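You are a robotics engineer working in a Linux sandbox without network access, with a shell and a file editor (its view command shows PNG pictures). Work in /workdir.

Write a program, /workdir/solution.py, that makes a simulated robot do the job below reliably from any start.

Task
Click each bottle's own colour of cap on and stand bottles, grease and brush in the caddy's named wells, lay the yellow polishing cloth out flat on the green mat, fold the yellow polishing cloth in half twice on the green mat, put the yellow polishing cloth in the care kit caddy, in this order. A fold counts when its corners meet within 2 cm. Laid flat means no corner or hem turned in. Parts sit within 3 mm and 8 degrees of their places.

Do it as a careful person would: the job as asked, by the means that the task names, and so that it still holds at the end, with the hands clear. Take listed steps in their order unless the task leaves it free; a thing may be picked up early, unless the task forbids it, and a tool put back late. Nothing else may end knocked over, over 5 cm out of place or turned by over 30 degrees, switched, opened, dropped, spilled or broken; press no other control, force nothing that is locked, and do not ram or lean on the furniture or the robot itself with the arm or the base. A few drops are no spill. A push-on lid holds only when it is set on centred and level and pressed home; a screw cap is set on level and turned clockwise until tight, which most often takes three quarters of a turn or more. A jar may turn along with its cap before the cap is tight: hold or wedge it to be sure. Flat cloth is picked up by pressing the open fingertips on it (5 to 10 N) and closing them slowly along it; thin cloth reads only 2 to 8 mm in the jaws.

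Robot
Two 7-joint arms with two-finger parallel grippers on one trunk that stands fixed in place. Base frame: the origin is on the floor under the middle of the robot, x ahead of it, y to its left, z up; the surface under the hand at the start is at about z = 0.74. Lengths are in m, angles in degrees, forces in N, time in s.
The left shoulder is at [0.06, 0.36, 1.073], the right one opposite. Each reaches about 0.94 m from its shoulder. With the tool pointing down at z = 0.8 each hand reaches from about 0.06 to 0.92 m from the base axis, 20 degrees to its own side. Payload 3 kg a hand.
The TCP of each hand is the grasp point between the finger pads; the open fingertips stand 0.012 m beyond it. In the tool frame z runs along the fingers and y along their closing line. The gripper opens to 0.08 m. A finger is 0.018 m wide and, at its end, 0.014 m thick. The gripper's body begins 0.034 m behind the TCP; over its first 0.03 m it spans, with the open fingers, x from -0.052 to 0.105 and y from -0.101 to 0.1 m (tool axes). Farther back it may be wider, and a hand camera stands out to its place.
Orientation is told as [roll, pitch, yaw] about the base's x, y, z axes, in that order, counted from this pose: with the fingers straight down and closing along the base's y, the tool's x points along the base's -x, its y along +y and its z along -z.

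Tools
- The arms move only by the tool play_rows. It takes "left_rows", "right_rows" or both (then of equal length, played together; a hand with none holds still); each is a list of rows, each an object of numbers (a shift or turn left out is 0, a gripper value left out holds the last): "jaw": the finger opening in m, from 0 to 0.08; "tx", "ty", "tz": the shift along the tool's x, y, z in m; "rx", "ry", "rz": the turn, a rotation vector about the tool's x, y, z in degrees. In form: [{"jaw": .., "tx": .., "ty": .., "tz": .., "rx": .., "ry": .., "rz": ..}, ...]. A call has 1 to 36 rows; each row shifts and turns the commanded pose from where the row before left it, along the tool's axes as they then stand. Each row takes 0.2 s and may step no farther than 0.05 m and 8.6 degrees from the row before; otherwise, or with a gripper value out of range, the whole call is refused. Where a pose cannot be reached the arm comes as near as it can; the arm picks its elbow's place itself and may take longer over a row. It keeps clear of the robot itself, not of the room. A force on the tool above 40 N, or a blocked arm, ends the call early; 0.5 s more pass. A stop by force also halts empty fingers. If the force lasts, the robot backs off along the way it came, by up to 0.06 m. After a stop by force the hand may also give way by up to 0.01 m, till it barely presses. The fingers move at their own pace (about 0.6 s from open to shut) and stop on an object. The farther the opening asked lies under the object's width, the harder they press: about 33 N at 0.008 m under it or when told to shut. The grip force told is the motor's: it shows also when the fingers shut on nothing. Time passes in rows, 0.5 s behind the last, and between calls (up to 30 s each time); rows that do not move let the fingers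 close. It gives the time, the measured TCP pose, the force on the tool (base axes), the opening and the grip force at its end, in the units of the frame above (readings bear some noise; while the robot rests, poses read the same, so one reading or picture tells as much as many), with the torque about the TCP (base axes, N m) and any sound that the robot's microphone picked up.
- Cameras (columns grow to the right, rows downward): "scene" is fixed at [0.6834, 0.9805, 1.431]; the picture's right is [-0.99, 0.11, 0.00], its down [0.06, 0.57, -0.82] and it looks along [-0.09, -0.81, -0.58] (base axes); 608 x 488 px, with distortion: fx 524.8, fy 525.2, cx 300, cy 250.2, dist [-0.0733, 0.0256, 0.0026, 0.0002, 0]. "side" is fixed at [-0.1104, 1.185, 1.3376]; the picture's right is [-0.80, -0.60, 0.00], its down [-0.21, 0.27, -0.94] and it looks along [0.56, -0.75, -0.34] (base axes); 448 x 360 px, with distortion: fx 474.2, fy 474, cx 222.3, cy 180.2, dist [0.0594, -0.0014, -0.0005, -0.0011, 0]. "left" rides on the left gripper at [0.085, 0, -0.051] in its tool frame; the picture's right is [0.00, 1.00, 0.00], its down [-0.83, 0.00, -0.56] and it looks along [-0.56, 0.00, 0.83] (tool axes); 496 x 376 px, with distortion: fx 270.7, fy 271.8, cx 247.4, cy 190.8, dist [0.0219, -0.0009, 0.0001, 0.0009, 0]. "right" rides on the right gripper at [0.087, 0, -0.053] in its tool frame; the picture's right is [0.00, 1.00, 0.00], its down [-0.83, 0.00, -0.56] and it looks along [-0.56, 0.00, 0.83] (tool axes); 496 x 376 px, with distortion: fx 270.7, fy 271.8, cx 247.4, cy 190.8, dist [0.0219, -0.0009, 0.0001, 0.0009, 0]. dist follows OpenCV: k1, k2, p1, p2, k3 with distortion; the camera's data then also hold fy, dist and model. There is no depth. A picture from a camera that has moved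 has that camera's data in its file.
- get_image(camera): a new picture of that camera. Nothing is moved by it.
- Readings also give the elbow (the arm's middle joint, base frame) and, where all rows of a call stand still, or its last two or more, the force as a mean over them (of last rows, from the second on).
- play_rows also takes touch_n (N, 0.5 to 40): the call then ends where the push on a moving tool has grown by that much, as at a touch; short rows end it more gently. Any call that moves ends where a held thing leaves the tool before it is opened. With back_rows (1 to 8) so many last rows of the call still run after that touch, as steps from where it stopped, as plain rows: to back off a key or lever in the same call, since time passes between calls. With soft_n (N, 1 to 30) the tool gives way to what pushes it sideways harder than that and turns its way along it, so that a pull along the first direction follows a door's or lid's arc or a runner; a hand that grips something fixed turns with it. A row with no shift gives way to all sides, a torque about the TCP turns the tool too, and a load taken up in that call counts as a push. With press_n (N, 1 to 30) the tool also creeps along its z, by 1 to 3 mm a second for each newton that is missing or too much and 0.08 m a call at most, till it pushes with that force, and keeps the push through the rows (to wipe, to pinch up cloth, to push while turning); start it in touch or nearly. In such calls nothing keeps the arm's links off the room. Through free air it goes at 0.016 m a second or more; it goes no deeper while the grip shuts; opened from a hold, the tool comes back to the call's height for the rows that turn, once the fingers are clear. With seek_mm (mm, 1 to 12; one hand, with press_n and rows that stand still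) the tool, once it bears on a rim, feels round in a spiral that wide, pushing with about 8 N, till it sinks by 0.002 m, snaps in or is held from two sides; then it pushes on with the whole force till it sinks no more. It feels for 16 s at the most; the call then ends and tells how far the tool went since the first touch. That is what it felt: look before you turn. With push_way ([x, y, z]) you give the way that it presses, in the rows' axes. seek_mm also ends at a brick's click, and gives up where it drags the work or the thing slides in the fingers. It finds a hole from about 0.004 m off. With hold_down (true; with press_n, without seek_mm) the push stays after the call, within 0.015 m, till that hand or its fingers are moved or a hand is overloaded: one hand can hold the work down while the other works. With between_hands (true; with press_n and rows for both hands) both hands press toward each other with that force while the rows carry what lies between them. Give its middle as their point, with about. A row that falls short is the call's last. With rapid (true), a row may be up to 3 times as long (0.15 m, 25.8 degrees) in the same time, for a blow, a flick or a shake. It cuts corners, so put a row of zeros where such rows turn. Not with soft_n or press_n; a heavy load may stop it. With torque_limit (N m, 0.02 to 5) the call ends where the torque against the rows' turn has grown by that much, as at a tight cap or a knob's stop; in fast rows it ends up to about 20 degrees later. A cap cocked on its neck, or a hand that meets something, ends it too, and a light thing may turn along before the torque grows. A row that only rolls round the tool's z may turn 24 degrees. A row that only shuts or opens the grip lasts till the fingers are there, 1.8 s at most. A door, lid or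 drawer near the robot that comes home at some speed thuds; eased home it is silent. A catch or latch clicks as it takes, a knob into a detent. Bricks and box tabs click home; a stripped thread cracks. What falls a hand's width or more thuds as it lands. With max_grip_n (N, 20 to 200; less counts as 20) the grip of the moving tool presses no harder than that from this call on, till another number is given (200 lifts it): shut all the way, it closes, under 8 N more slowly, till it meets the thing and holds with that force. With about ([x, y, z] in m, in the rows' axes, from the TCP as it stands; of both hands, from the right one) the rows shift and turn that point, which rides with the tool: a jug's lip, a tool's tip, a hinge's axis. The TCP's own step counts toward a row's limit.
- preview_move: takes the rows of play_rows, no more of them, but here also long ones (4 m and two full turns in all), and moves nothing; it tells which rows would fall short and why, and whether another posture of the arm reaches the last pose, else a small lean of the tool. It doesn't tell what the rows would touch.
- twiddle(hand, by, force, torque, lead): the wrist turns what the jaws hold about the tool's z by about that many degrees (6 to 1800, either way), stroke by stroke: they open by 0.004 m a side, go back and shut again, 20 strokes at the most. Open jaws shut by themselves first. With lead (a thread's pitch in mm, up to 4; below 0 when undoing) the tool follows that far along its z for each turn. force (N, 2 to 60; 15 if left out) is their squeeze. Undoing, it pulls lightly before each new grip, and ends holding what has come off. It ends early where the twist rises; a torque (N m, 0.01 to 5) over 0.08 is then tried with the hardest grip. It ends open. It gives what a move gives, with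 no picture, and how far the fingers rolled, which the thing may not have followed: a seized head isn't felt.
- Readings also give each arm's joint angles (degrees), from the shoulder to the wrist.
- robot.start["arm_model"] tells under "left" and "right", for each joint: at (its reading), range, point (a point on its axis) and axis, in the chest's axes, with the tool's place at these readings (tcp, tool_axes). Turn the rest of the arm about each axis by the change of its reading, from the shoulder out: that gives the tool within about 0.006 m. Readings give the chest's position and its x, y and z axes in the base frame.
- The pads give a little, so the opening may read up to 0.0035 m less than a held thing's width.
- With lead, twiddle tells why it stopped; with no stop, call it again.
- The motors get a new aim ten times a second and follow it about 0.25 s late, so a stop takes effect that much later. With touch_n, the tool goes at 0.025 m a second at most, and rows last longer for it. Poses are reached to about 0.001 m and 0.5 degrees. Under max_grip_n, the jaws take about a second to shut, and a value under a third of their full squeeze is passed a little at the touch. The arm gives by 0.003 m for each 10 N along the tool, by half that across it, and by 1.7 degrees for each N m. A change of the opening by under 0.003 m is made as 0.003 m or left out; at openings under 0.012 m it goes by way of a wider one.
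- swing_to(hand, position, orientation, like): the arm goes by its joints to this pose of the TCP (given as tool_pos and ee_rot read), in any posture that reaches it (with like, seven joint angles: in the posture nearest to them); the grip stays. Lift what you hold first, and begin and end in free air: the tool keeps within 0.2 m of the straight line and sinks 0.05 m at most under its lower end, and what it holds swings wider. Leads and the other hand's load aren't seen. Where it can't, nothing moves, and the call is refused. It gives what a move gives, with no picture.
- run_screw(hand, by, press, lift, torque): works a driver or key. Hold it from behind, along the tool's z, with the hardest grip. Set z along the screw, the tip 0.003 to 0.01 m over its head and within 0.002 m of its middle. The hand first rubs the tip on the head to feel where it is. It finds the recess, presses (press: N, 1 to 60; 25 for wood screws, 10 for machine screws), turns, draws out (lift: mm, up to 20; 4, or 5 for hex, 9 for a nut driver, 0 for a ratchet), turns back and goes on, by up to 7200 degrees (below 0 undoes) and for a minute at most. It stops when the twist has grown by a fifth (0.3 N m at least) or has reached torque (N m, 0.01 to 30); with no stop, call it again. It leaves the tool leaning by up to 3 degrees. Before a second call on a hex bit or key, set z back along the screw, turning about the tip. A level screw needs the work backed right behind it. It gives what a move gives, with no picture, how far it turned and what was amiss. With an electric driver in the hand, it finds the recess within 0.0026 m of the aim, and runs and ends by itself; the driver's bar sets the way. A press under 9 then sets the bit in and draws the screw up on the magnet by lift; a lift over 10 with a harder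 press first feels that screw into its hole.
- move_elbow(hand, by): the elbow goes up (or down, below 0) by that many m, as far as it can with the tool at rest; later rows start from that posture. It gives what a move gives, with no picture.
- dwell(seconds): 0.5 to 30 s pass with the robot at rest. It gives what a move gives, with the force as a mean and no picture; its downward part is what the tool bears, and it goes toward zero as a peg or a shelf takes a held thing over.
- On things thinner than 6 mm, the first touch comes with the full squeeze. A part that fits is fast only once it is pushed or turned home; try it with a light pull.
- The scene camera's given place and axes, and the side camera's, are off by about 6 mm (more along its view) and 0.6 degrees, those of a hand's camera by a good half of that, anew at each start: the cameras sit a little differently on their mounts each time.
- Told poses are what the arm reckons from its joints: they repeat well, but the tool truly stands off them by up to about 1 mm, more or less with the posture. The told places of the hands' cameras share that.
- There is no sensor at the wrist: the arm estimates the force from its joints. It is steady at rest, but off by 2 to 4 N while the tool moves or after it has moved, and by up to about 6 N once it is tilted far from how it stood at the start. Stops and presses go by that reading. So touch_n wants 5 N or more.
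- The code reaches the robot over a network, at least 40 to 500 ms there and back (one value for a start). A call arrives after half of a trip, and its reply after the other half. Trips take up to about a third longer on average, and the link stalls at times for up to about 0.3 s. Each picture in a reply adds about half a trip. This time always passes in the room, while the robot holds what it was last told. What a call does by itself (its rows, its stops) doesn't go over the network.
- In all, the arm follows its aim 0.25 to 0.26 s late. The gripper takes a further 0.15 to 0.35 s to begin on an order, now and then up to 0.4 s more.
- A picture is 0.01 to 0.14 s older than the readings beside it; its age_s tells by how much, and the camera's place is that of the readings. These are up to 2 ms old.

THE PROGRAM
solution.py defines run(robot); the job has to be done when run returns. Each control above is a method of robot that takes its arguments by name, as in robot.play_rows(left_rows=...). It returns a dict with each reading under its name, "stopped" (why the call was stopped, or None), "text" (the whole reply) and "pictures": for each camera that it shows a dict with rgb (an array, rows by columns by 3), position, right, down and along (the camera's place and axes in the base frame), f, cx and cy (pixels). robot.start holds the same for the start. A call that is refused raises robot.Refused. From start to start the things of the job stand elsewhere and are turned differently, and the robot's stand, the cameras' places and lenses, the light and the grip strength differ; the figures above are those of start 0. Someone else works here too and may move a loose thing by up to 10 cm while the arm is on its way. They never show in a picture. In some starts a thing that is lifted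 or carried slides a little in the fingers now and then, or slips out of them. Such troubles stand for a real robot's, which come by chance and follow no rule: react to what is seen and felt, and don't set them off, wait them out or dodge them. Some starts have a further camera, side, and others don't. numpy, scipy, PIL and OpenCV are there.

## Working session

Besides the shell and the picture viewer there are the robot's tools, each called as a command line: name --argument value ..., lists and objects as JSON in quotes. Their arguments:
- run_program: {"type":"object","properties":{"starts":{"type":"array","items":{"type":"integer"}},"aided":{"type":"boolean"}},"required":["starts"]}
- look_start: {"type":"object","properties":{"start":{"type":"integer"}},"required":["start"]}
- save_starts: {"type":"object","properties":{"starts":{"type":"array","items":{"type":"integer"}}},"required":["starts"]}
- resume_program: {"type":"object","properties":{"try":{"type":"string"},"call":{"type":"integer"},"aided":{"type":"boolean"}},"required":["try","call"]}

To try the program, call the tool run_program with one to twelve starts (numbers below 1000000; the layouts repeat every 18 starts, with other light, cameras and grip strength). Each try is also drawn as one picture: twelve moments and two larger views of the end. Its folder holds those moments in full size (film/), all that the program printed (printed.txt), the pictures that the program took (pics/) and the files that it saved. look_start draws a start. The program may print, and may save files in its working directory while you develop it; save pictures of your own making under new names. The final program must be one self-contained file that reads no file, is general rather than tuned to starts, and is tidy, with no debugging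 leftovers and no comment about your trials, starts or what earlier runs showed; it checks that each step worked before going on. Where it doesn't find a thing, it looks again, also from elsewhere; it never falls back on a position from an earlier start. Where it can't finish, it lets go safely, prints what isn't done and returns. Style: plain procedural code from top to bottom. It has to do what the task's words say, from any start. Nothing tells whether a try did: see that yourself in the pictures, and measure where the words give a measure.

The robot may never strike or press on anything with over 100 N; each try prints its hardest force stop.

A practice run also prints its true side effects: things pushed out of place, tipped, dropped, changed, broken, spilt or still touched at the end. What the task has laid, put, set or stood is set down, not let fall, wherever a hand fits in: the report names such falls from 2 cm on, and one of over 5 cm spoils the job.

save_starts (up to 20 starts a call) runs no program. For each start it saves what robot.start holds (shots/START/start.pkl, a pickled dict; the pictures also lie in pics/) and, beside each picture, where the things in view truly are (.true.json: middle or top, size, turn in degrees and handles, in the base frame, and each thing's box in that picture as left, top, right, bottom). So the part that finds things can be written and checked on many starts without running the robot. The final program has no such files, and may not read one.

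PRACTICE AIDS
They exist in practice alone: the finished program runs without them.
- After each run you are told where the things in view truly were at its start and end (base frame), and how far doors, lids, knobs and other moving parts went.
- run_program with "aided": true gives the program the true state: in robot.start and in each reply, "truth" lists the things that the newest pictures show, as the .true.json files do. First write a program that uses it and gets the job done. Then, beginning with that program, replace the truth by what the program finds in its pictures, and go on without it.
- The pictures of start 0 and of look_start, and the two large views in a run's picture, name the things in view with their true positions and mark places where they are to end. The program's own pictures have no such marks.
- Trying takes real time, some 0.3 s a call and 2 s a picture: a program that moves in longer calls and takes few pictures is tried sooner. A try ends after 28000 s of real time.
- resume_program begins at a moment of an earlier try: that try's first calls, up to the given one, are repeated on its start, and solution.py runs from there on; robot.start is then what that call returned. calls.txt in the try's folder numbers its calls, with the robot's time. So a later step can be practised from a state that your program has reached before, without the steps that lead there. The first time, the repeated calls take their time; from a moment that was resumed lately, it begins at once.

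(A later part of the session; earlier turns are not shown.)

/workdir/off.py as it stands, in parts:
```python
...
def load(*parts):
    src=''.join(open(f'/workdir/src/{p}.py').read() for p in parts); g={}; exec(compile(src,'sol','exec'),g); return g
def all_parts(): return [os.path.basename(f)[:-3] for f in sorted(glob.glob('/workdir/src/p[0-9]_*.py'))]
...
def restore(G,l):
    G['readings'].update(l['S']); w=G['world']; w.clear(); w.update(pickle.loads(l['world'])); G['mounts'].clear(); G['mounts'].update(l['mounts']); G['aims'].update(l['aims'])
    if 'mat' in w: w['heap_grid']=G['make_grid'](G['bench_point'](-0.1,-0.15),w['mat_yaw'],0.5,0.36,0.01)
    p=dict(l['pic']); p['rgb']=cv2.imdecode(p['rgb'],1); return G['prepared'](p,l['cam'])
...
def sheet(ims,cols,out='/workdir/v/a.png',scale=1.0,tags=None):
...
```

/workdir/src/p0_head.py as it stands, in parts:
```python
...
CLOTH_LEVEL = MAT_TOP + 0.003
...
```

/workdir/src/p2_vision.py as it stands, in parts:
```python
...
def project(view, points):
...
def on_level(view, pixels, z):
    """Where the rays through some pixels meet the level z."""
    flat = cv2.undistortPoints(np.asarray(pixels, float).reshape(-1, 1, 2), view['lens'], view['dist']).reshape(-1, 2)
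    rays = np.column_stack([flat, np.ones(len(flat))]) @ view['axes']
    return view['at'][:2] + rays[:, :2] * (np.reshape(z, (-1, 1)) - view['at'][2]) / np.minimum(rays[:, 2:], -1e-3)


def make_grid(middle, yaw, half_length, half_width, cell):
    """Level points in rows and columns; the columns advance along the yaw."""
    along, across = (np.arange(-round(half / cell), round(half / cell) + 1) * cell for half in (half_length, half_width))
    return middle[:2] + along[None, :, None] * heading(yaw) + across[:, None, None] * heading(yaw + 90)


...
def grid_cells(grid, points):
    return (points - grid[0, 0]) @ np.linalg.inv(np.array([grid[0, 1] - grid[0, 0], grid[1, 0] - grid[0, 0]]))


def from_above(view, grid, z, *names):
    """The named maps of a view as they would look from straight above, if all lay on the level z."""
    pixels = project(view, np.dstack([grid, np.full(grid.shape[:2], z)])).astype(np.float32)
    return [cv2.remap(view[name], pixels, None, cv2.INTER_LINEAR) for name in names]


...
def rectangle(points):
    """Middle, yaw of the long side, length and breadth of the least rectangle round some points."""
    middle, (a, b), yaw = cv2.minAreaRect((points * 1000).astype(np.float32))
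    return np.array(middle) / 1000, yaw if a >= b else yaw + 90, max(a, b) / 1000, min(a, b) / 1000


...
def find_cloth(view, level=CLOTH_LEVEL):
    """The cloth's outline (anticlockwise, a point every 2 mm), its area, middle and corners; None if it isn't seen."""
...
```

```bash
cd /workdir; sed -n 281,530p src/p4_cloth.py; cat src/p5_run.py
```

```text
        path, half = open_path, SIDE / (4 if shape == 'halved' else 2)
        sweep = plan_sweep(open_sketches(now['span'], path[[0, -1]], (-half, half)), path[[0, -2, -1]])
    if sweep is None:
        raise Trouble('the arms have no way to lay the cloth')
    goal = {**sweep, 'base': sweep['base'] + path[0, 0] * heading(sweep['way']), 'way': 0.0}
    follow([station({key: now[key] + min(share * (2 if key in HANDS else 1), 1) * (goal[key] - now[key]) for key in now}, 0.0, up * path[0, 1])
            for share, up in ((0.1, 0.4), (0.25, 0.7), (0.45, 0.95), (0.6, 1.0), (0.8, 1.0))] + [station(sweep, *path[0])], step=0.022, rest=3)
    follow([station(sweep, *place) for place in path[1:]], step=0.015)
    note_laid(sweep['base'], [aims[hand][:2] for hand in HANDS if shape != 'halved'])
    release(*HANDS, forward=0.025 * heading(sweep['way']))
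    return sweep['way']


# ---------------------------------------------------------------- spreading the cloth

def lies_open(cloth):
    """Whether the cloth is a full square with straight hems, all of it on the mat. Its corners may still be curled."""
    if cloth['area'] < 0.99 * SIDE ** 2 or (np.abs(bench_coords(cloth['outline'])) > MAT_SIZE / 2 + 0.012).any():
        return False
    corners = np.array([corner['at'] for corner in square_corners(cloth)])
    return np.linalg.norm(corners - np.roll(corners, 1, axis=0), axis=1).min() > SIDE - 0.004


def curled_corners(cloth):
    return [corner for corner in square_corners(cloth) if corner['short'] > CURLED]


def smooth_corner(corner):
    """Strokes a curled corner outward with shut fingers that skim the cloth. Tells whether a hand can do that."""
    points, inward, options = clutter('yellow', 'orange'), corner['inward'], []
    for hand, turn in itertools.product(HANDS, range(-90, 90, 15)):
        for yaw in yaw_choices(hand, corner['at'], angle_of(inward) + turn):
            start, end = (skimming(reaching(hand, at_height(corner['at'] + depth * inward, SKIM + 0.02), yaw), SKIM) for depth in (0.06, 0.002))
            path = [lifted(hand, start, SKIM + 0.06), shifted(start, dz=0.01), start, end, lifted(hand, end, SKIM + 0.04)]
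            cost = abs(turn) / 60 + abs(yaw - bearing(hand, end)) / 120 + 40 * brushing(end[:2] + np.outer([-0.1, 0.1], heading(yaw + 90)), TIP).max()
            options.append((cost + strain(hand, path, points), hand, path))
    if not cheapest(options):
        return False
    _, hand, path = cheapest(options)
    travel(hand, path[0], jaw=0.0)
    move(hand, *path[1:], step=0.01)
    move(hand, lifted(hand, path[-1], TRAVEL_Z))
    return True


def just_held(corner):
    return any(distance(corner['at'], place) < 0.06 for place in world['leading'])


def whole_hems(cloth):
    """The pairs of tips that look like the two ends of a hem, each with its flaws; those that were just held count as flawed."""
    hems = [(hem_flaws(cloth, *ends), ends) for ends in itertools.permutations([corner for corner in cloth['corners'] if corner['quality'] > 0.25], 2)]
    hems = [hem for hem in hems if hem[0] < 5]
    if cloth['area'] > 0.9 * SIDE ** 2:
        tips = box_tips(cloth)
        hems += [(6 + ((distance(a['at'], b['at']) - SIDE) / 0.012) ** 2, (a, b)) for a, b in zip(tips, tips[1:] + tips[:1])]
    return [(flaws + 2 * sum(map(just_held, ends)), ends) for flaws, ends in hems]


def lay_by_hem(cloth):
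    """Lays the cloth out by the two corners of a hem. Tells whether it shows one that the hands can take."""
    best = cheapest((flaws + cost / 3, poses, {'left': left, 'right': right}) for flaws, ends in whole_hems(cloth)
                    for left, right in (ends, ends[::-1]) for cost, poses in pair_options(left, right, 30))
    if best:
        pinch(*best[1:])
        lay_by_two('whole')
    return bool(best)


def lay_by_corner(cloth):
    """Takes the tip that is likeliest to be a corner, or else any part of the cloth, and drags it out. The right hand keeps its hold."""
    inside = [{'kind': 'body', 'at': tip, 'inward': unit(cloth['middle'] - tip), 'quality': 0.0}
              for angle in range(0, 360, 45) for tip in [tip_of(cloth['outline'], cloth['middle'], heading(angle), 1.0)]]
    for spots in (cloth['corners'], inside):
        best = cheapest((cost / 6 - 3 * spot['quality'] - 10 * distance(spot['at'], cloth['middle']) + 2 * just_held(spot) + (hand == 'left'),
                         hand, pose, spot) for spot in spots for hand in HANDS
                        for cost, pose in pinch_options(hand, spot, angle_of(spot['inward']), 75))
        if best:
            _, hand, pose, spot = best
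            pinch({hand: pose}, {hand: spot})
            drag_by_one(hand)
            if hand == 'left':
                release(hand)
            return
    raise Trouble('no hand can get at the cloth')


def take_head(cloth):
    """The right hand takes the head of the kite that the left one has laid. Tells whether it can."""
    way = heading(world['mat_yaw'] - 90)
    head = {'kind': 'corner', 'at': tip_of(cloth['outline'], world['leading'][0], way, 0.06), 'inward': -way}
    best = head['at'] is not None and cheapest(pinch_options('right', head, world['mat_yaw'] + 105, 30))
    if best:
        pinch({'right': best[1]}, {'right': head})
    return bool(best)


def lay_by_side(cloth):
    """While the right hand holds the kite's head, takes one of its side tips and lays it out by both: that frees a whole hem."""
    held, options = aims['right'][:2], []
    tail = np.linalg.norm(cloth['outline'] - held, axis=1).max()
    for side in (90, -90):
        outward = heading(angle_of(cloth['middle'] - held) + side)
        tip = tip_of(cloth['outline'], held, outward, min(0.31, max(tail - 0.03, 0.25)))
        if tip is not None and distance(tip, held) > 0.17:
            quality = max((corner['quality'] for corner in cloth['corners'] if distance(corner['at'], tip) < 0.015), default=0.0)
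            merit = 30 * (tip - held) @ outward + 2 * quality - 25 * abs(distance(tip, held) - SIDE + 0.01)
            corner = {'kind': 'corner', 'at': tip, 'inward': -outward}
            options += [(cost + crowding({'left': pose, 'right': aims['right']}) - merit, pose, corner)
                        for cost, pose in pinch_options('left', corner, angle_of(tip - held) + 90, 45)]
    if cheapest(options):
        _, pose, corner = cheapest(options)
        pinch({'left': pose}, {'left': corner})
        lay_by_two('roughly', 10.0)
    else:
        release('right')


def spread(cloth):
    """Takes one step toward a flat cloth. A hem that didn't open the cloth out isn't tried again."""
    world['strokes'], world['spines'] = 0, []
    if world['pinched']:
        lay_by_side(cloth)
        world['laid by'] = 'side'
    elif (world['laid by'] != 'hem' or cloth['area'] > 0.75 * SIDE ** 2) and lay_by_hem(cloth):
        world['laid by'] = 'hem'
    elif world['laid by'] != 'corner' or not take_head(cloth):
        lay_by_corner(cloth)


# ---------------------------------------------------------------- folding and stowing the cloth

def is_folded(cloth, folds):
    """Whether the outline is the full rectangle that so many good folds leave."""
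    (least, most), size = FOLDED[folds], np.array(rectangle(cloth['outline'])[2:])
    return (least < size).all() and (size < most).all() and cloth['area'] > 0.84 * size.prod()


def side_middles(cloth, kind):
    """The middles of the four sides of a cloth that is roughly a rectangle, as spots to pinch."""
    tips = [tip['at'] for tip in box_tips(cloth)]
    return [{'kind': kind, 'at': tip_of(cloth['outline'], (a + b) / 2, -inward, 0.04, 2.0), 'inward': inward}
            for a, b in zip(tips, tips[1:] + tips[:1]) for inward in [heading(angle_of(b - a) + 90)]]


def fold_middle(cloth, kind, spine):
    """The middle of the fold that faces some way."""
    return min(side_middles(cloth, kind), key=lambda spot: spot['inward'] @ heading(spine))


def fold_once(cloth):
    """Lifts the cloth by its middle line, so that both halves hang together, and lays it down. Tells whether the hands can do that."""
    spots = side_middles(cloth, 'hem')
    best = cheapest((cost, poses, {'left': spots[k], 'right': spots[k - 2]})
                    for k in range(4) for cost, poses in pair_options(spots[k], spots[k - 2], 0))
    if best:
        pinch(*best[1:])
        world['spines'] = [lay_by_two('halved')]
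    return bool(best)


def fold_twice(cloth):
    """Lifts the once folded cloth by its centre, so that all four corners hang together, and drags it up over the bench's edge.

    It comes to lie with its second fold on the caddy's side. Tells whether the hand can do that.
    """
    hand, spot, points, options = strong_hand(), fold_middle(cloth, 'centre', world['spines'][0]), clutter('yellow', 'orange'), []
    lean, way = heading(world['mat_yaw']), heading(world['mat_yaw'] - 90)
    for (cost, pose), u in itertools.product(pinch_options(hand, spot, angle_of(spot['inward']) + 90, 0), (-0.09, -0.11)):
        for yaw in yaw_choices(hand, bench_point(u, 0.0), pose[3] + angle_of(-lean) - angle_of(spot['inward']), 360):
            path = [reaching(hand, bench_point(u, -along, MAT_TOP + up), yaw, tilt * lean) for along, up, tilt in CENTRE_PATH]
            options.append((cost + abs(pose[4:] @ spot['inward'] - 18) / 4 + abs(yaw - pose[3]) / 200 + strain(hand, path, points), pose, path))
    if not cheapest(options):
        return False
    _, pose, path = cheapest(options)
    make_way(hand, [pose, *path])
    pinch({hand: pose}, {hand: spot})
    move(hand, reaching(hand, at_height(aims[hand], path[0][2]), aims[hand][3], -CENTRE_PATH[0][2] * spot['inward']), step=0.012)
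    move(hand, path[0], step=0.025, rest=5)
    move(hand, *path[1:], step=0.012)
    check_pinches([hand])
    release(hand, forward=0.025 * way)
    note_laid(path[-1][:2] - 0.07 * way)
    world['spines'] = [angle_of(way + lean), angle_of(way - lean)]
    return True


def stow_cloth(cloth):
    """Takes the folded cloth by its last fold and draws it, low so that its layers stay together, over the rim into the caddy's tray.

    Tells whether the hand can do that.
    """
    search('caddy')
    tray, way = caddy_points(world['caddy'], TRAY), world['mat_yaw'] + 180 + wrap(world['caddy'][2] - world['mat_yaw'], 90)
    hand, spot, points, options = strong_hand(), fold_middle(cloth, 'spine', world['spines'][1]), clutter('yellow'), []
    for cost, pose in pinch_options(hand, spot, angle_of(spot['inward']), 0):
        yaw = pose[3] + wrap(way - angle_of(-spot['inward']))
        path = [reaching(hand, at_height(tray + along * heading(way), CADDY_FLOOR + up), yaw) for along, up in STOW_PATH]
        options.append((cost + strain(hand, path, points[points[:, 2] > CADDY_TOP]), pose, path))
    if floor_at(cloth['middle']) == CADDY_FLOOR or not cheapest(options):
        return False
    _, pose, path = cheapest(options)
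    make_way(hand, [pose, *path])
    pinch({hand: pose}, {hand: spot})
    move(hand, *path, step=0.01, turn=4)
    check_pinches([hand], PINCHES['spine']['least'])
    release(hand, forward=0.028 * heading(way))
    note_laid(tray)
    world['spines'] = [spine + path[0][3] - pose[3] for spine in world['spines']]
    return True


def in_tray(cloth):
    return (np.abs(caddy_coords(cloth['outline']) - TRAY) < 0.095).all()


def smooth(cloth):
    """Smooths the curled corners of a cloth that lies open. Tells whether the hands can do that."""
    world['strokes'] += 1
    return world['strokes'] <= 2 and all(smooth_corner(corner) for corner in curled_corners(cloth))


def cloth_step():
    """Looks at the cloth and does what it calls for next; where that can't be done, spreads it anew. Tells whether the job is done."""
    folds = len(world['spines'])
    cloth = see_cloth(0.3 if folds == 2 else 0.4)
    if folds and not is_folded(cloth, folds):
        print('The fold is not good enough; the cloth is spread out again.')
        step = None
    elif folds == 2 and in_tray(cloth):
        return True
    elif folds:
        step = fold_twice if folds == 1 else stow_cloth
    elif world['pinched'] or not lies_open(cloth):
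        step = None
    else:
        step = smooth if curled_corners(cloth) else fold_once
    if not (step and step(cloth)):
        spread(cloth)
    return False


def find_mat_closely():
    """Corrects the mat's place from a hand camera's view of all of it."""
    mat = find_mat([look_at(bench_point(-0.03, 0.0), 0.42)])
    if mat and distance(mat[0], world['mat']) < 0.04:
        world['mat'], world['mat_yaw'] = mat


# ---------------------------------------------------------------- the job

def find_bench():
    views = [prepared(picture, camera) for camera, picture in robot.start['pictures'].items()]
    for hand in (None, *HANDS):
        if hand:
            inward = 0.12 * heading(bearing(hand, aims[hand]))
            move(hand, shifted(aims[hand], *-inward, 0.05))
            views = [look(camera) for camera in robot.start['pictures']]
        mat = find_mat(views)
        if mat:
            world['mat'], world['mat_yaw'] = mat
            world['wall'] = find_wall(views)
            if world['wall']:
                world['heap_grid'] = make_grid(bench_point(-0.1, -0.15), world['mat_yaw'], 0.5, 0.36, 0.01)
                world['heaps'] = {colour: np.zeros(world['heap_grid'].shape[:2]) for colour in ('orange', 'yellow')}
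                return
    raise Trouble('the mat and the bench are not to be seen')


def loose_parts():
    return [name for name in PARTS if name not in world['stowed'] and not (name.endswith(' cap') and world['capped'].get(name[:-4]))]


def make_safe():
    """Recovers from a mishap, also from one that happens meanwhile."""
    for attempt in range(4):
        try:
            return recover(turning=not attempt)
        except Trouble as trouble:
            print(f'While making things safe: {trouble}.')
            back_off()
    if world['pinched']:
        set_jaws(world['pinched'], 0.03)
        world['pinched'].clear()


def persist(step, *arguments):
    """Does a step; after a mishap it makes things safe, looks again and tries anew."""
    for attempt in range(TRIES):
        try:
            if attempt and loose_parts():
                search('caddy', *loose_parts())
            return step(*arguments)
        except Trouble as trouble:
            print(f'A step went wrong: {trouble}.')
            make_safe()
    raise Trouble('the same step went wrong too often')


def pack_cloth():
    persist(find_mat_closely)
    world['cloth'] = bench_point(*CLOTH_LOOKOUTS[0])[:2]
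    if not any(persist(cloth_step) for _ in range(CLOTH_STEPS)):
        raise Trouble('the cloth would not lie as it should')


def undone():
    return ([f'cap the {bottle} bottle' for bottle in BOTTLES if not world['capped'].get(bottle)]
            + [f'stand the {name} in its well' for name in WELLS if name not in world['stowed']]
            + ['lay the cloth flat and fold it', 'fold the cloth again', 'put the cloth in the caddy'][len(world['spines']):])


def run(the_robot):
    global robot
    robot = the_robot
    readings.update(robot.start)
    aims.update({hand: measured_pose(hand) for hand in HANDS})
    mounts.clear()
    world.clear()
    world.update({'shoulders': {hand: np.array(robot.start['arm_model'][hand]['point'][0]) for hand in HANDS}, 'parts': {}, 'held': {},
                  'capped': {}, 'stowed': set(), 'pinched': set(), 'leading': [], 'laid by': None, 'strokes': 0, 'missed': [], 'spines': []})
    try:
        find_bench()
        persist(search, 'caddy', *PARTS)
        for hand in HANDS:
            persist(calibrate, hand)
        for bottle in BOTTLES:
            persist(click_cap, bottle)
        for name in WELLS:
            persist(stand_in_well, name)
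        pack_cloth()
    except Trouble as trouble:
        make_safe()
        print(f'Gave up, as {trouble}. Not done: ' + '; '.join(undone()) + '.')
```

```bash
cd /workdir; cat src/p3_parts.py
```

```text
# ---------------------------------------------------------------- looking about

def viewpoint(hand, target, span, yaws=range(-90, 91, 30), tilts=(-20, -10, 0, 10, 20, 30)):
    """The cost and the pose of a hand whose camera looks at a point from a span away; None if there is none."""
    options = []
    for turn, tilt in itertools.product(yaws, tilts):
        axes = tool_axes(tilted(target, bearing(hand, target) + turn, tilt))
        pose = tilted(target - axes @ (span * SIGHT_LINE + CAMERA_AT), bearing(hand, target) + turn, tilt)
        if can_reach(hand, pose) and distance(pose, shoulder(hand)) > 0.25 and room_gap(pose) > 0.03 and unhindered(hand, pose):
            options.append(((tilt - tilts[0]) / 20 + abs(turn) / 60 + 2 * distance(pose, shoulder(hand)), pose))
    return cheapest(options)


def look_at(target, span, hands=HANDS, **choices):
    """Takes a picture of a point with the hand that does it most easily."""
    options = [(option, hand) for hand in hands for option in [viewpoint(hand, target, span, **choices)] if option]
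    if not options:
        raise Trouble('no camera can be brought over that place')
    (_, pose), hand = min(options, key=lambda option: option[0][0])
    travel(hand, pose, CARRY_Z if hand in world['held'] else TRAVEL_Z, jaw=None if hand in world['held'] else 0.08)
    return look(hand)


def note_heaps(view):
    """Keeps a height map of the crumpled fabric on the bench."""
    free, *colours = from_above(view, world['heap_grid'], TABLE + 0.02, 'free', *world['heaps'])
    seen = (free > 0.5) & (np.linalg.norm(world['heap_grid'] - view['at'][:2], axis=2) < 1.2 * (view['at'][2] - TABLE))
    for heights, colour in zip(world['heaps'].values(), colours):
        mask = cv2.morphologyEx((colour > 0.5).astype(np.uint8), cv2.MORPH_CLOSE, disc(2))
        mask = cv2.morphologyEx(mask, cv2.MORPH_OPEN, disc(1))
        heights[seen] = np.minimum(0.012 * cv2.distanceTransform(mask, cv2.DIST_L2, 3), 0.065)[seen]


def note_things(view, wanted=None):
    """Takes in where a view shows the caddy and the loose parts. Gives the names of those seen."""
    seen = set()
    if view['camera'] in world['held']:
        view = hiding(view, skin(*held_part(view['camera'])), 8)
    found = find_caddy(view, view_middle(view), min(view['at'][2] - TABLE, 0.33))
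    if found:
        world['caddy'] = found[0]
        world['parts'].update({name: well_place(name) for name in world['stowed']})
        seen.add('caddy')
    for name in PARTS:
        gone = name in world['stowed'] or name in [held[0] for held in world['held'].values()]
        if not gone and not world['capped'].get(name.removesuffix(' cap') if name.endswith(' cap') else None):
            fit = find_part(view, name)
            if fit and (fit[0] > 0.7 or name == wanted or name not in world['parts']):
                world['parts'][name] = fit[1:]
                seen.add(name)
        if name in world['parts'] and (name in seen or name in world['stowed']):
            view = hiding(view, skin(name, *world['parts'][name]))
    return seen


def search(*names):
    """Looks over the bench, from more and more places, till the named things have all been seen."""
    missing = set(names)
    hands = [hand for hand in HANDS if hand in world['held']] or HANDS
    for count, (u, v, span) in enumerate(LOOKOUTS):
        try:
            view = look_at(bench_point(u, v), span, hands)
        except Trouble as trouble:
            print(f'Could not look at the bench from one place: {trouble}.')
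            continue
        note_heaps(view)
        missing -= note_things(view)
        if not missing and (count or len(names) == 1):
            return
    raise Trouble('could not find the ' + ' or the '.join(sorted(missing)))


def calibrate(hand):
    """Learns how a hand's camera sits on its mount by looking at the caddy's labels from several sides."""
    sightings = []
    for turn, span in ((0, 0.27), (-70, 0.2), (-150, 0.24), (70, 0.2)):
        target = at_height(caddy_points(world['caddy'], (0.0, -0.035)), CADDY_TOP)
        turns = [(turn + slack) * (1 if hand == 'left' else -1) for slack in (0, 20, -20)]
        if viewpoint(hand, target, span, turns, (0, 10)):
            view = look_at(target, span, [hand], yaws=turns, tilts=(0, 10))
            found = find_caddy(view, target)
            if found:
                world['caddy'] = found[0]
                sightings.append((view, found[1]))
    mount, error = fit_mount(sightings, world['caddy']) if len(sightings) > 2 else (None, np.inf)
    if error > 0.7:
        raise Trouble('the views of the caddy do not agree')
    mounts[hand] = mount


def clutter(*but):
    """Points on everything that stands on the bench, but for the named parts and heaps."""
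    local = make_grid(np.zeros(2), 0, *CADDY_SIZE / 2, 0.009).reshape(-1, 2)
    local = local[np.abs(local - TRAY).max(axis=1) > TRAY_HALF]
    points = [np.column_stack([caddy_points(world['caddy'], local), np.full(len(local), CADDY_TOP)])]
    points += [skin(name, *place) for name, place in world['parts'].items() if name not in but]
    points += [np.dstack([world['heap_grid'], TABLE + heights])[heights > 0]
               for colour, heights in world['heaps'].items() if colour not in but]
    return np.concatenate(points)


# ---------------------------------------------------------------- handling the parts

def well_place(name):
    return at_height(caddy_points(world['caddy'], WELLS[name]), CADDY_FLOOR), world['caddy'][2] + 90


def seat_place(bottle):
    return world['parts'][bottle][0] + [0, 0, PARTS[bottle]['seat']], 0.0


def grip_height(name):
    """How far above its foot a part is gripped: a capped bottle by its cap, an open one under its shoulder."""
    if 'seat' in PARTS[name] and not world['capped'].get(name):
        return part_height(name) - 0.028
    return 0.0345 if name in ('brush', 'grease') else part_height(name) - 0.003


def grip_width(name):
    return 2 * (CAP_RADIUS if world['capped'].get(name) else PARTS[name]['sections'][0][1][0][1])


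def pose_for(hand, name, place, slack, tilts=(0,), but=()):
    """The cost and the pose of a hand that holds a part at a place, with some slack in its jaws; or None."""
    foot, yaw = place
    yaws = (yaw, yaw + 180) if name == 'brush' else world['mat_yaw'] + np.arange(0, 360, 10)
    heights = [world['held'][hand][1]] if hand in world['held'] else grip_height(name) + np.array([0.0, 0.0045])
    points, own = clutter(name, *but), skin(name, foot, yaw)
    return cheapest((cost + rank, pose) for rank, height in enumerate(heights)
                    for cost, pose in poses_at(hand, foot + [0, 0, height], yaws, grip_width(name) + slack, points, tilts, own))


def held_part(hand):
    """The name, foot and yaw of the part in a hand."""
    name, height = world['held'][hand][:2]
    return name, measured(hand)[0] - [0, 0, height], aims[hand][3]


def hover(hand, pose):
    travel(hand, make_pose(at_height(pose, CARRY_Z if hand in world['held'] else TRAVEL_Z - 0.02), pose[3], pose[4:]),
           CARRY_Z if hand in world['held'] else TRAVEL_Z, jaw=None if hand in world['held'] else 0.06)


def aim_at(hand, wanted, plan):
    """Hovers over a planned pose and looks again, till the plan stands. Gives the pose and the last view."""
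    for _ in range(4):
        option = plan()
        if option is None:
            raise Trouble(f'the {hand} hand has no way to the {wanted}')
        hover(hand, option[1])
        view = look(hand)
        note_heaps(hiding(view, skin(*held_part(hand)), 8) if hand in world['held'] else view)
        check_hold(hand)
        if wanted not in note_things(view, wanted):
            search(wanted)
            continue
        option = plan()
        if option and distance(option[1], aims[hand]) < 0.02 and abs(option[1][3] - aims[hand][3]) < 25:
            return option[1], view
    raise Trouble(f'the {wanted} is not where it was seen')


def check_hold(hand):
    if hand in world['held'] and abs(width(hand) - world['held'][hand][2]) > 0.004:
        raise Trouble(f"the {world['held'][hand][0]} has slipped")


def come_over(hand, pose, clear):
    move(hand, make_pose(at_height(pose, aims[hand][2]), pose[3], pose[4:]), shifted(pose, dz=clear), step=0.025)


def lower(hand, pose, clear, beyond, force=5):
    """Goes down to some way above a pose, then on past it till something is touched. Gives how far above it that was."""
    come_over(hand, pose, clear)
    move(hand, shifted(pose, dz=-beyond), step=0.004, touch_n=force)
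    return measured(hand)[0][2] - pose[2]


def pick(hand, name, tilts=(0,)):
    pose, _ = aim_at(hand, name, lambda: pose_for(hand, name, world['parts'][name], 0.016, tilts))
    foot = world['parts'][name][0]
    set_jaws([hand], grip_width(name) + 0.016)
    if lower(hand, pose, part_height(name) - grip_height(name) + TIP + 0.006, 0.0, 7) > 0.003:
        raise Trouble(f'the fingers met something over the {name}')
    set_jaws([hand], 0.0, max_grip_n=40)
    if abs(width(hand) - grip_width(name)) > 0.004:
        raise Trouble(f'the {name} is not in the fingers')
    world['held'][hand] = name, measured(hand)[0][2] - foot[2], width(hand), pose[4:] @ heading(pose[3])
    del world['parts'][name]
    move(hand, shifted(pose, dz=0.03), step=0.015)
    check_hold(hand)


def let_go(hand):
    """Opens the fingers a little and draws the hand straight up."""
    name, foot, yaw = held_part(hand)
    set_jaws([hand], min(width(hand) + 0.012, 0.08))
    del world['held'][hand]
    if name in loose_parts():
        world['parts'][name] = foot, yaw
    move(hand, shifted(aims[hand], dz=0.03), lifted(hand, shifted(aims[hand], dz=0.03), TRAVEL_Z), step=0.025)


def free_spot(hand, name, tilt, for_hands):
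    """A pose in which to set a part down with room round it, where the given hands can take it again."""
    spots = make_grid(bench_point(-0.18, -0.09), world['mat_yaw'], 0.2, 0.18, 0.02).reshape(-1, 2)
    points = clutter(name)
    room = np.array([np.linalg.norm(points[:, :2] - spot, axis=1).min() for spot in spots])
    far = np.array([max(distance(spot, shoulder(other)) for other in for_hands) for spot in spots])
    for spot in spots[np.argsort(3 * np.maximum(far - 0.76, 0) + 0.05 * far - np.minimum(room, 0.09))]:
        level = all(floor_at(spot + 0.025 * heading(angle)) == floor_at(spot) != CADDY_FLOOR for angle in range(0, 360, 45))
        option = level and pose_for(hand, name, (at_height(spot, floor_at(spot)), bearing(hand, spot)), 0.016, (tilt,))
        if option:
            return option[1]
    raise Trouble(f'there is no room for the {name}')


def set_down(hand, for_hands):
    name, _, _, tilt = world['held'][hand]
    pose = free_spot(hand, name, tilt, for_hands)
    hover(hand, pose)
    check_hold(hand)
    lower(hand, pose, 0.02, 0.008)
    let_go(hand)


def hand_for(name, place, but=()):
    """The hand that can take a part to a place. Moves it, or a bottle in its way, if neither can as things stand."""
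    for _ in range(4):
        takes = {hand: pose_for(hand, name, world['parts'][name], 0.016) for hand in HANDS}
        puts = {hand: pose_for(hand, name, place(), 0.012, but=but) for hand in HANDS}
        costs = {hand: takes[hand][0] + puts[hand][0] for hand in HANDS if takes[hand] and puts[hand]}
        if costs:
            return min(costs, key=costs.get)
        foot = world['parts'][name][0]
        near = [bottle for bottle in BOTTLES if bottle != name and bottle not in world['stowed']
                and distance(world['parts'][bottle][0], foot) < 0.1]
        if but and any(takes.values()):
            shift(but[0], [hand for hand in HANDS if takes[hand]][:1])
        elif near and not any(takes.values()):
            shift(min(near, key=lambda bottle: distance(world['parts'][bottle][0], foot)), ['left'])
        else:
            shift(name, [hand for hand in HANDS if puts[hand]][:1] or HANDS)
    raise Trouble(f'no hand can take the {name} to its place')


def shift(name, for_hands):
    """Moves a part to a free spot within easy reach of the given hands."""
    tilts = (0, 10, -10, 20, -20, -30)
    takes = {hand: pose_for(hand, name, world['parts'][name], 0.016, tilts) for hand in HANDS}
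    costs = {hand: takes[hand][0] + 2 * (hand not in for_hands) for hand in HANDS if takes[hand]}
    if not costs:
        raise Trouble(f'no hand can get at the {name}')
    hand = min(costs, key=costs.get)
    pick(hand, name, tilts)
    set_down(hand, for_hands)


def click_cap(bottle):
    cap = bottle + ' cap'
    hand = hand_for(cap, lambda: seat_place(bottle), [bottle])
    pick(hand, cap)
    pose, _ = aim_at(hand, bottle, lambda: pose_for(hand, cap, seat_place(bottle), 0.012, but=[bottle]))
    above = lower(hand, pose, 0.025, 0.004)
    if above > 0.006:
        raise Trouble(f'the {cap} stopped on the nozzle')
    if 'snap' not in readings['text']:
        move(hand, shifted(pose, dz=-0.01), step=0.002, touch_n=18)
    if 'snap' not in readings['text']:
        raise Trouble(f'the {cap} did not click')
    world['capped'][bottle] = True
    let_go(hand)


def into_well(hand, name):
    """Lowers the held part into its well, feeling for it if the part meets the rim. Tells whether it is in."""
    depth = CADDY_TOP - CADDY_FLOOR
    pose, _ = aim_at(hand, 'caddy', lambda: pose_for(hand, name, well_place(name), 0.012))
    come_over(hand, pose, depth + (0.05 if name in ('brush', 'grease') else 0.02))
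    note_things(look(hand))
    check_hold(hand)
    foot, yaw = well_place(name)
    pose = make_pose(at_height(foot, pose[2]), pose[3] + (name == 'brush') * wrap(yaw - pose[3], 180))
    come_over(hand, pose, depth + 0.008)
    if move(hand, shifted(pose, dz=depth - 0.005), step=0.0015, touch_n=5):
        call('play_rows', **{hand + '_rows': [{}] * 3}, press_n=7, seek_mm=4)
        aims[hand] = measured_pose(hand)
    move(hand, make_pose(at_height(aims[hand], pose[2] - 0.004), pose[3]), step=0.004, touch_n=6)
    return measured(hand)[0][2] < pose[2] + 0.006


def stand_in_well(name):
    hand = hand_for(name, lambda: well_place(name))
    pick(hand, name)
    if not any(into_well(hand, name) for _ in range(3)):
        raise Trouble(f'the {name} does not go into its well')
    let_go(hand)
    world['stowed'].add(name)
    view = look(hand)
    note_things(view)
    score, foot, _ = fit_part(view, name, *well_place(name))
    if score < 0.45 or distance(foot, well_place(name)[0]) > 0.004:
        world['stowed'].remove(name)
        raise Trouble(f'the {name} does not stand in its well')


def back_off():
    """Parts the hands a little and raises them, the left one first, in case the arms hinder each other."""
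    for hand in HANDS:
        try:
            move(hand, lifted(hand, shifted(aims[hand], *0.03 * unit((shoulder(hand) - shoulder(OTHER[hand]))[:2])), aims[hand][2] + 0.04), step=0.015)
        except Trouble as trouble:
            print(f'The {hand} arm could not back off: {trouble}.')


def recover(turning):
    """After a mishap: sets down what is held, and brings the empty hands up."""
    aims.update({hand: measured_pose(hand) for hand in HANDS})
    put_cloth_down(turning)
    for hand in HANDS:
        if hand in world['held']:
            set_jaws([hand], 0.0)
        if hand in world['held'] and width(hand) > 0.008:
            world['held'][hand] = (*world['held'][hand][:2], width(hand), world['held'][hand][3])
            set_down(hand, [hand])
        world['held'].pop(hand, None)
        if aims[hand][2] < TRAVEL_Z - 0.03:
            set_jaws([hand], min(width(hand) + 0.015, 0.08))
            move(hand, lifted(hand, aims[hand], TRAVEL_Z), step=0.02)
```

```bash
cd /workdir; cat src/dev.py; cat src/exp9.py; cat off.py; cat t57.py; cat mkres.py; cat ed.py
```

```text
# ---- development only
import sys, pickle, time, traceback, functools
LOG=[]; CALLS=[]; TRUTH=[]; DEPTH=[0]
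_call=call
def call(control, **a):
    r=_call(control, **a)
    if r.get('truth'): TRUTH[:]=r['truth']
    if control=='get_image':
        p=dict(r['pictures'][a['camera']]); p['rgb']=cv2.imencode('.png',p['rgb'])[1]
        LOG.append(dict(cam=a['camera'],pic=p,truth=r.get('truth'),S={k:v for k,v in readings.items() if k not in('pictures','text','truth')},
                        world=pickle.dumps({k:v for k,v in world.items() if k!='heap_grid'}),mounts=dict(mounts),aims=dict(aims),by=[f.name for f in traceback.extract_stack()[-7:-2]]))
    else:
        CALLS.append(dict(control=control,a={k:(v if not k.endswith('_rows') else len(v)) for k,v in a.items()},S={k:v for k,v in readings.items() if k not in('pictures','truth','arm_model')},aims=dict(aims),by=[f.name for f in traceback.extract_stack()[-7:-1]],n=len(LOG)))
        extra=[l[:150] for l in r['text'].split('\n') if not l.startswith(('stops so far','hardest press','left_','right_','chest','t:','left joints','right joints')) and 'as much as was asked' not in l]
        if extra: print('  '*DEPTH[0]+'!',r['t'],extra)
    return r
def short(x):
    if isinstance(x,np.ndarray): return str(np.round(x,4).tolist()) if x.size<13 else 'arr'
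    if isinstance(x,dict): return ('cloth(%.4f,%s,%s)'%(x['area'],x['whole'],[(np.round(bench_coords(c['at']),3).tolist(),round(c['quality'],2)) for c in x['corners']]) if 'outline' in x else 'corner(%s,%.2f)'%(np.round(bench_coords(x['at']),3).tolist(),x['quality']) if 'quality' in x else '{'+','.join(f'{k}:{short(v)}' for k,v in x.items())+'}' if len(x)<8 else 'dict')
    if isinstance(x,(tuple,list,set)): return '('+','.join(short(v) for v in list(x)[:8])+')'
    if isinstance(x,(float,np.floating)): return '%.4f'%x
    return 'fn' if callable(x) else str(x)
def traced(name):
    f=globals()[name]
    def g(*a,**k):
        print('  '*DEPTH[0]+name,short(a),'t',readings.get('t'),'#%d'%len(LOG)); DEPTH[0]+=1
        try: r=f(*a,**k)
        finally: DEPTH[0]-=1
        if r is not None: print('  '*DEPTH[0]+' ->',short(r))
        return r
    globals()[name]=g
def traced1(name):
    f=globals()[name]
    def g(*a,**k):
        r=f(*a,**k); print('  '*DEPTH[0]+name,short(a),'->',short(r),'t',readings.get('t'),'#%d'%len(LOG)); return r
    globals()[name]=g
def traced0(name):
    f=globals()[name]
    def g(*a,**k):
        print('  '*DEPTH[0]+'C|',name); DEPTH[0]+=1
        try: return f(*a,**k)
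        finally: DEPTH[0]-=1
    globals()[name]=g
for n in 'search calibrate pick shift set_down click_cap stand_in_well into_well recover'.split(): traced(n)
for n in 'lower note_things'.split(): traced1(n)
for n in 'lay_by_corner take_head smooth_corner lay_by_side fold_once fold_twice stow_cloth'.split(): traced0(n)
def bc(p): return np.round([*bench_coords(p),p[2]-MAT_TOP],3).tolist()
def true_cloth():
    t=[t for t in TRUTH if t['name']=='yellow polishing cloth']
    return (np.array(t[0]['own_corners']),t[0]['lies_open']) if t else (None,None)
def say(*a): print('  '*DEPTH[0]+'C|',*a)
_see=see_cloth
def see_cloth(*a):
    cl=_see(*a); C,o=true_cloth()
    if readings['t']>TMAX: raise SystemError('time')
    if C is not None:
        ids=lambda p:min((round(distance(p,c)*1000),k) for k,c in enumerate(C))
        r=rectangle(cl['outline']); T=np.array([t['at'] for t in box_tips(cl)]); g=[round(1000*float(np.linalg.norm(a-b))) for a,b in itertools.combinations(C,2)]
        if len(world['spines'])==2:
            ax=np.array([heading(a) for a in world['spines']]); o_=np.argsort(-C[:,2]); more='gap %d top-down %s'%(max(g),[(1000*np.r_[ax@(c[:2]-C[:,:2].mean(0)),c[2]-MAT_TOP]).round().astype(int).tolist() for c in C[o_]])
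        elif world['spines']: more='gaps %s'%sorted(g)[:2]
        elif cl['area']>0.97*SIDE**2 and not world['pinched']:
            Q=square_corners(cl); P=np.array([q['at'] for q in Q]); B=bench_coords(cl['outline'])
            more='min %d u %d v %d..%d %s %s'%(1000*np.linalg.norm(P-np.roll(P,1,0),axis=1).min(),1000*B[:,0].min(),1000*B[:,1].min(),1000*B[:,1].max(),' '.join('%sc%d:%d/%d/%d'%('*'*just_held(q),ids(q['at'])[1],1000*q['short'],ids(q['at'])[0],1000*(C[ids(q['at'])[1],2]-MAT_TOP)) for q in Q),'OPEN'*bool(lies_open(cl)))
        else: more='hems '+' '.join('%.1f%s'%(f,'TF'[max(ids(e['at'])[0] for e in ends)>12]) for f,ends in whole_hems(cl))
        say('see #%d t%.0f open %.2f area %.2f %.0fx%.0f'%(len(LOG)-1,readings['t'],o,cl['area']/SIDE**2,1000*r[2],1000*r[3]),more)
    return cl
TMAX=2000
_see0=_see
def held(tag):
    look('scene'); C,o=true_cloth()
    if C is not None: say(tag,'#%d'%(len(LOG)-1),*['%s w%.1f %s'%(h[0],1000*width(h),' '.join('c%d%s'%(k,(1000*(c-measured(h)[0])@measured(h)[1]).round().astype(int).tolist()) for k,c in enumerate(C) if np.linalg.norm(c-measured(h)[0])<0.06)) for h in sorted(world['pinched'])])
_pinch=pinch
def pinch(*a,**k):
    try: return _pinch(*a,**k)
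    finally:
        if PICS: [look(h) for h in a[0]]
        held('pinch')
_plan=plan_sweep
def plan_sweep(sk,places):
    s=_plan(sk,places)
    if s: say('sweep span %.3f base %s way %.0f line %.0f L%s R%s gap %.3f'%(s['span'],bench_coords(s['base']).round(2),s['way']-world['mat_yaw'],s['line']-world['mat_yaw'],s['left'].astype(int),s['right'].astype(int),min(arms_gap(station(s,*p)) for p in places)))
    return s
PICS=False
def report(tag,cam='scene'):
    look(cam); C,_=true_cloth(); ax=np.array([heading(world['spines'][-1]),heading(world['spines'][-1]+90)])
    if C is not None: say(tag,'#%d'%(len(LOG)-1),[(1000*np.r_[ax@(c[:2]-C[0,:2]),c[2]-MAT_TOP]).round().astype(int).tolist() for c in C],'gaps',[round(1000*float(np.linalg.norm(a-b))) for a,b in itertools.combinations(C,2)])
_again=spot_again
def spot_again(view,corner,eye):
    p=_again(view,corner,eye); C,_=true_cloth(); ax=np.array([corner['inward'],heading(angle_of(corner['inward'])+90)])
    if C is not None: say('again',view['camera'],'#%d'%(len(LOG)-1),'moved',(1000*ax@(p-corner['at'])).round(),'true',[(1000*np.r_[ax@(c[:2]-p),c[2]-MAT_TOP]).round().tolist() for c in C if distance(c,p)<0.03])
    return p
def resumed(r):
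    global robot
    robot=r; st=pickle.loads(STATE); readings.update(st['S']); readings.update(r.start); world.update(st['world']); world['pinched']=set(world['pinched']); world.setdefault('leading',[]); world.setdefault('laid by',None); world.setdefault('spines',[]); world.setdefault('strokes',0); world.setdefault('missed',[]); mounts.update(st['mounts'])
    world['heap_grid']=make_grid(bench_point(-0.1,-0.15),world['mat_yaw'],0.5,0.36,0.01)
    aims.update({h:measured_pose(h) for h in HANDS})
    for h in HANDS:
        if h not in mounts: calibrate(h)
    exec(RESUME)
STATE=None
_run=run
def run(r):
    out=sys.stdout; sys.stdout=open('out.txt','w',buffering=1)
    try: (resumed if STATE else _run)(r)
    except Exception: traceback.print_exc(file=sys.stdout); print(traceback.format_exc()[-300:],file=out)
    finally: print(mounts); pickle.dump(LOG,open('log.pkl','wb')); pickle.dump(CALLS,open('calls.pkl','wb'))


import json
TMAX=760; RNG=[None]
FOLDED[2]=((0.135,0.128),(0.16,0.16))
KEYS={'-0.0505': 11, '1.3199': 12, '1.3519': 13, '1.2423': 14, '0.3582': 15, '0.9717': 16, '1.4595': 17, '0.1811': 29, '0.1748': 30, '0.8271': 32, '0.5692': 33, '0.8682': 34}
def my_start(): return KEYS.get('%.4f'%robot.start['pictures']['scene']['position'][0],1)
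def pick_var(n):
    if RNG[0] is None: RNG[0]=np.random.default_rng(my_start())
    return int(RNG[0].integers(n))
BASE=dict(PINCHES['corner'])
QV=[{'roll':3},{'roll':0,'tilt':12},{'roll':3,'tilt':12},{'roll':1.5,'press':14},{'roll':3,'jaw':0.04,'depth':0.005},{'roll':0,'jaw':0.05,'inset':0.012,'depth':0.0,'sweep':False},{'roll':5}]
def corner_trials():
    n=pick_var(7)
    while True:
        cloth=see_cloth()
        Q=[q for q in square_corners(cloth) if q['short']<0.005]
        if not Q: return
        done=0
        for q in Q:
            if readings['t']>TMAX-10: raise SystemError('time')
            v=n%7; PINCHES['corner']={**BASE,**QV[v]}; world['missed']=[]
            spot={'kind':'corner','at':q['at'],'inward':q['inward']}; s=(-45,45)[pick_var(2)] if v!=5 else 90
            best=cheapest((c+3*(h=='right'),h,p) for h in HANDS for c,p in pinch_options(h,spot,angle_of(q['inward'])+s,0) if np.linalg.norm(p[4:])<QV[v].get('tilt',0)+5.5)
            if not best or not (np.abs(bench_coords(q['at']))<MAT_SIZE/2-0.01).all(): continue
            _,h,p=best; n+=1; done+=1
            try: pinch({h:p},{h:spot})
            except Trouble as e: pass
            say('QT',v,h,'w%.1f'%(1000*width(h)),'lean%d'%np.linalg.norm(p[4:]),'tiltin%d'%(p[4:]@q['inward']))
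            if h in world['pinched']:
                out=-heading(angle_of(q['inward'])+s) if v!=5 else -q['inward']
                if width(h)>EMPTY: move(h,make_pose(at_height(p[:2]+0.002*out,MAT_TOP+0.02),p[3],p[4:]),step=0.01)
                release(h,forward=0.025*out*(width(h)>EMPTY))
        PINCHES['corner']=dict(BASE)
        if not done: return
def rep(tag):
    look('scene'); C,_=true_cloth()
    if C is None: return
    ax=np.array([heading(a) for a in world['spines'][::-1]]); D=1000*np.c_[(C[:,:2]-np.median(C[:,:2],0))@ax.T,C[:,2]-MAT_TOP]
    say('ST',tag,'#%d'%(len(LOG)-1),'w%.1f'%(1000*width(strong_hand())),'gap',max(round(1000*float(np.linalg.norm(a-b))) for a,b in itertools.combinations(C,2)),D.round().astype(int).tolist(),'tail',(1000*(np.median(C[:,:2],0)-aims[strong_hand()][:2])@ax[0]).round())
    return D
SP=dict(PINCHES['spine'])
SV=[{},{'jaw':0.044,'inset':0.016,'roll':8},{'roll':6},{'jaw':0.05,'inset':0.028,'sweep':False}]
def pull_back(hand,d,jaw):
    cloth=see_cloth(0.3); out=-heading(world['spines'][1]); r=rectangle(cloth['outline']); at=r[0]+0.005*out
    best=cheapest(poses_at(hand,at_height(at,floor_at(at)+TIP+0.01),angle_of(out)+np.array([0,180]),jaw,clutter('yellow'),range(-30,31,6)))
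    p=best[1]; travel(hand,shifted(p,dz=0.02),jaw=jaw); move(hand,shifted(p,dz=0.004),step=0.01); move(hand,shifted(p,dz=-0.01),step=0.002,touch_n=5)
    say('pull z %.1f f %.1f'%(1000*(aims[hand][2]-TIP-floor_at(at)),readings[hand+'_force'][2]))
    move(hand,shifted(aims[hand],*d*out),step=0.005); move(hand,lifted(hand,aims[hand],TRAVEL_Z)); rep('pulled %d jaw %d'%(1000*d,1000*jaw))
def spine_trial(real,v,r):
    cloth=see_cloth(0.3); PINCHES['spine']={**SP,**SV[v]}; world['missed']=[]
    hand, spot = strong_hand(), fold_middle(cloth, 'spine', world['spines'][1]); pose=cheapest(pinch_options(hand, spot, angle_of(spot['inward']), 0))[1]; way=angle_of(-spot['inward']); yaw=pose[3]
    if real:
        tray, way = caddy_points(world['caddy'], TRAY), world['mat_yaw'] + 180 + wrap(world['caddy'][2] - world['mat_yaw'], 90); yaw = pose[3] + wrap(way - angle_of(-spot['inward']))
        path = [reaching(hand, at_height(tray + along * heading(way), CADDY_FLOOR + up), yaw) for along, up in STOW_PATH]
    else: path=[reaching(hand, at_height(pose[:2] + along * heading(way), MAT_TOP + up), yaw) for along, up in ((0.015,0.046),(0.025,0.04),(0.04,0.027))]
    say('ST trial real %d pinch %d release %d'%(real,v,r)); make_way(hand,[pose,*path]); pinch({hand: pose}, {hand: spot}); rep('lifted')
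    move(hand, *path, step=0.01, turn=4); world['spines'] = [spine + yaw - pose[3] for spine in world['spines']]; rep('down')
    if r==0: release(hand, forward=0.028 * heading(way))
    elif r==1:
        move(hand,aims[hand],jaw=0.03,rest=4); release(hand)
    else:
        move(hand,shifted(aims[hand],*0.012*heading(way),0.008),step=0.005); release(hand, forward=0.028 * heading(way))
    world['cloth']=aims[hand][:2]-0.06*heading(way); D=rep('released')
    off=(D[:,0].max()-np.median(D[:,0]))/1000
    if off>0.008: pull_back(hand,off,(0.0,0.06)[pick_var(2)])
def stow_cloth(cloth):
    global TMAX
    TMAX=850; k=pick_var(12); rep('start')
    for i in range(3): spine_trial(i==2,(k+i)%4,(k+i)%3)
    see_cloth(0.3); raise SystemError('done')
_f1=fold_once
def fold_once(cloth):
    if my_start()>18: corner_trials(); return False
    return _f1(cloth)
import pickle,json,glob,numpy as np,cv2,time,os
def load(*parts):
    src=''.join(open(f'/workdir/src/{p}.py').read() for p in parts); g={}; exec(compile(src,'sol','exec'),g); return g
def all_parts(): return [os.path.basename(f)[:-3] for f in sorted(glob.glob('/workdir/src/p[0-9]_*.py'))]
def start_truth(s):
    T={}
    for f in glob.glob(f'/workdir/shots/{s}/pics/*.true.json'):
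        d=json.load(open(f)); d=d['things'] if 'things' in d else list(d.values())[0]
        for t in d: T[(t['name'],tuple(t.get('centre',t.get('top'))))]=t
    return list(T.values())
def restore(G,l):
    G['readings'].update(l['S']); w=G['world']; w.clear(); w.update(pickle.loads(l['world'])); G['mounts'].clear(); G['mounts'].update(l['mounts']); G['aims'].update(l['aims'])
    if 'mat' in w: w['heap_grid']=G['make_grid'](G['bench_point'](-0.1,-0.15),w['mat_yaw'],0.5,0.36,0.01)
    p=dict(l['pic']); p['rgb']=cv2.imdecode(p['rgb'],1); return G['prepared'](p,l['cam'])
def log(run): return pickle.load(open(f'/workdir/runs/{run}/log.pkl','rb'))
def sheet(ims,cols,out='/workdir/v/a.png',scale=1.0,tags=None):
    ims=[np.clip(i,0,255).astype(np.uint8) for i in ims]; ims=[np.dstack([i]*3) if i.ndim==2 else i.copy() for i in ims]
    ims=[cv2.resize(i,None,fx=scale,fy=scale,interpolation=cv2.INTER_AREA) for i in ims]
    h=max(i.shape[0] for i in ims); w=max(i.shape[1] for i in ims); W=np.zeros((h*((len(ims)+cols-1)//cols),w*cols,3),np.uint8)
    for k,i in enumerate(ims):
        if tags: cv2.putText(i,str(tags[k]),(3,13),0,0.45,(255,0,255),1,cv2.LINE_AA)
        W[h*(k//cols):h*(k//cols)+i.shape[0],w*(k%cols):w*(k%cols)+i.shape[1]]=i
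    cv2.imwrite(out,W[...,::-1])
# dataset of twice-folded views -> v/packets.pkl
from off import *
import sys,re
G=load(*all_parts()); globals().update(G)
D=[]
for d in sorted(glob.glob('runs/0[67][9012345]_start*')):
    run=d[5:]
    if run<'069': continue
    L=log(run)
    for k,l in enumerate(L):
        if 'see_cloth' not in l['by'] or len(pickle.loads(l['world']).get('spines',[]))!=2: continue
        t=[t for t in l['truth'] or [] if t['name']=='yellow polishing cloth']
        if not t: continue
        C=np.array(t[0]['own_corners'])
        if max(np.linalg.norm(a-b) for a,b in itertools.combinations(C,2))<0.07 and not (D and D[-1][0]==run and np.abs(D[-1][3]-C).max()<0.0015): D.append((run,k,l,C))
pickle.dump(D,open('v/packets.pkl','wb')); print(len(D))
# usage: mkres.py RUN LOGINDEX 'code'  -> builds solution.py for resuming; prints the call number
import sys,pickle,os,re
run,k,code=sys.argv[1],int(sys.argv[2]),sys.argv[3]
L=pickle.load(open(f'/workdir/runs/{run}/log.pkl','rb')); l=L[k]
st=dict(S=l['S'],world=pickle.loads(l['world']),mounts=l['mounts'])
open('/workdir/src/state.py','w').write(f'STATE={pickle.dumps(st)!r}\nRESUME={code!r}\n')
os.system('bash /workdir/build.sh src/dev.py src/state.py '+' '.join(sys.argv[4:]))
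t=l['S']['t']; print([x.strip() for x in open(f'/workdir/runs/{run}/calls.txt') if 'get_image' in x and abs(float(x.split()[1])-t)<0.8], t)
H,M,V,P,C,R,D=['src/%s.py'%n for n in('p0_head','p1_motion','p2_vision','p3_parts','p4_cloth','p5_run','dev')]
def sub(path, old, new, count=1):
    s=open(path).read()
    assert s.count(old)>=1, (path, old[:60])
    open(path,'w').write(s.replace(old,new,count))
def between(path,a,b,new):
    s=open(path).read(); i=s.index(a); j=s.index(b,i+1) if b else len(s); open(path,'w').write(s[:i]+new+s[j:])
```

```bash
cd /workdir; cat > t58.py <<'E'
from off import *
import sys
G=load(*all_parts()); globals().update(G)
D=pickle.load(open('v/packets.pkl','rb'))
a,b=int(sys.argv[1]),int(sys.argv[2]); ims=[]; tags=[]
for i,(run,k,l,C) in list(enumerate(D))[a:b]:
    v=restore(G,l); w=G['world']; cl=find_cloth(v)
    mid=rectangle(cl['outline'])[0]; yaw=w['spines'][1]+180
    g=make_grid(mid,yaw,0.095,0.095,0.0007)
    li,ye=from_above(v,g,CLOTH_LEVEL,'light','yellow'); rgb=from_above(v,g,CLOTH_LEVEL,'rgb')[0]
    gr=rgb[...,:2].mean(2); m=np.median(gr[ye>0.9]); im=np.clip(128+(gr/m-1)*700,0,255); im=np.dstack([im]*3).astype(np.uint8).copy()
    for c in C:
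        p=on_level(v,project(v,c),CLOTH_LEVEL)[0]; q=grid_cells(g,p); cv2.circle(im,tuple(np.round(q).astype(int)),2,(255,0,0) if c[2]==C[:,2].max() else (0,255,0),-1)
    e=grid_cells(g,v['at'][:2]); c0=np.array(im.shape[:2])/2; cv2.line(im,tuple(c0.astype(int)),tuple((c0+(e-c0)*0.15).astype(int)),(0,0,255),1)
    gap=max(np.linalg.norm(a-b) for a,b in itertools.combinations(C,2))
    ims.append(im); tags.append('%d %s %d g%d'%(i,run[:3]+run[9:],k,1000*gap))
sheet(ims,5,tags=tags)
E
python3 t58.py 0 20
```

```text
(no output)
```

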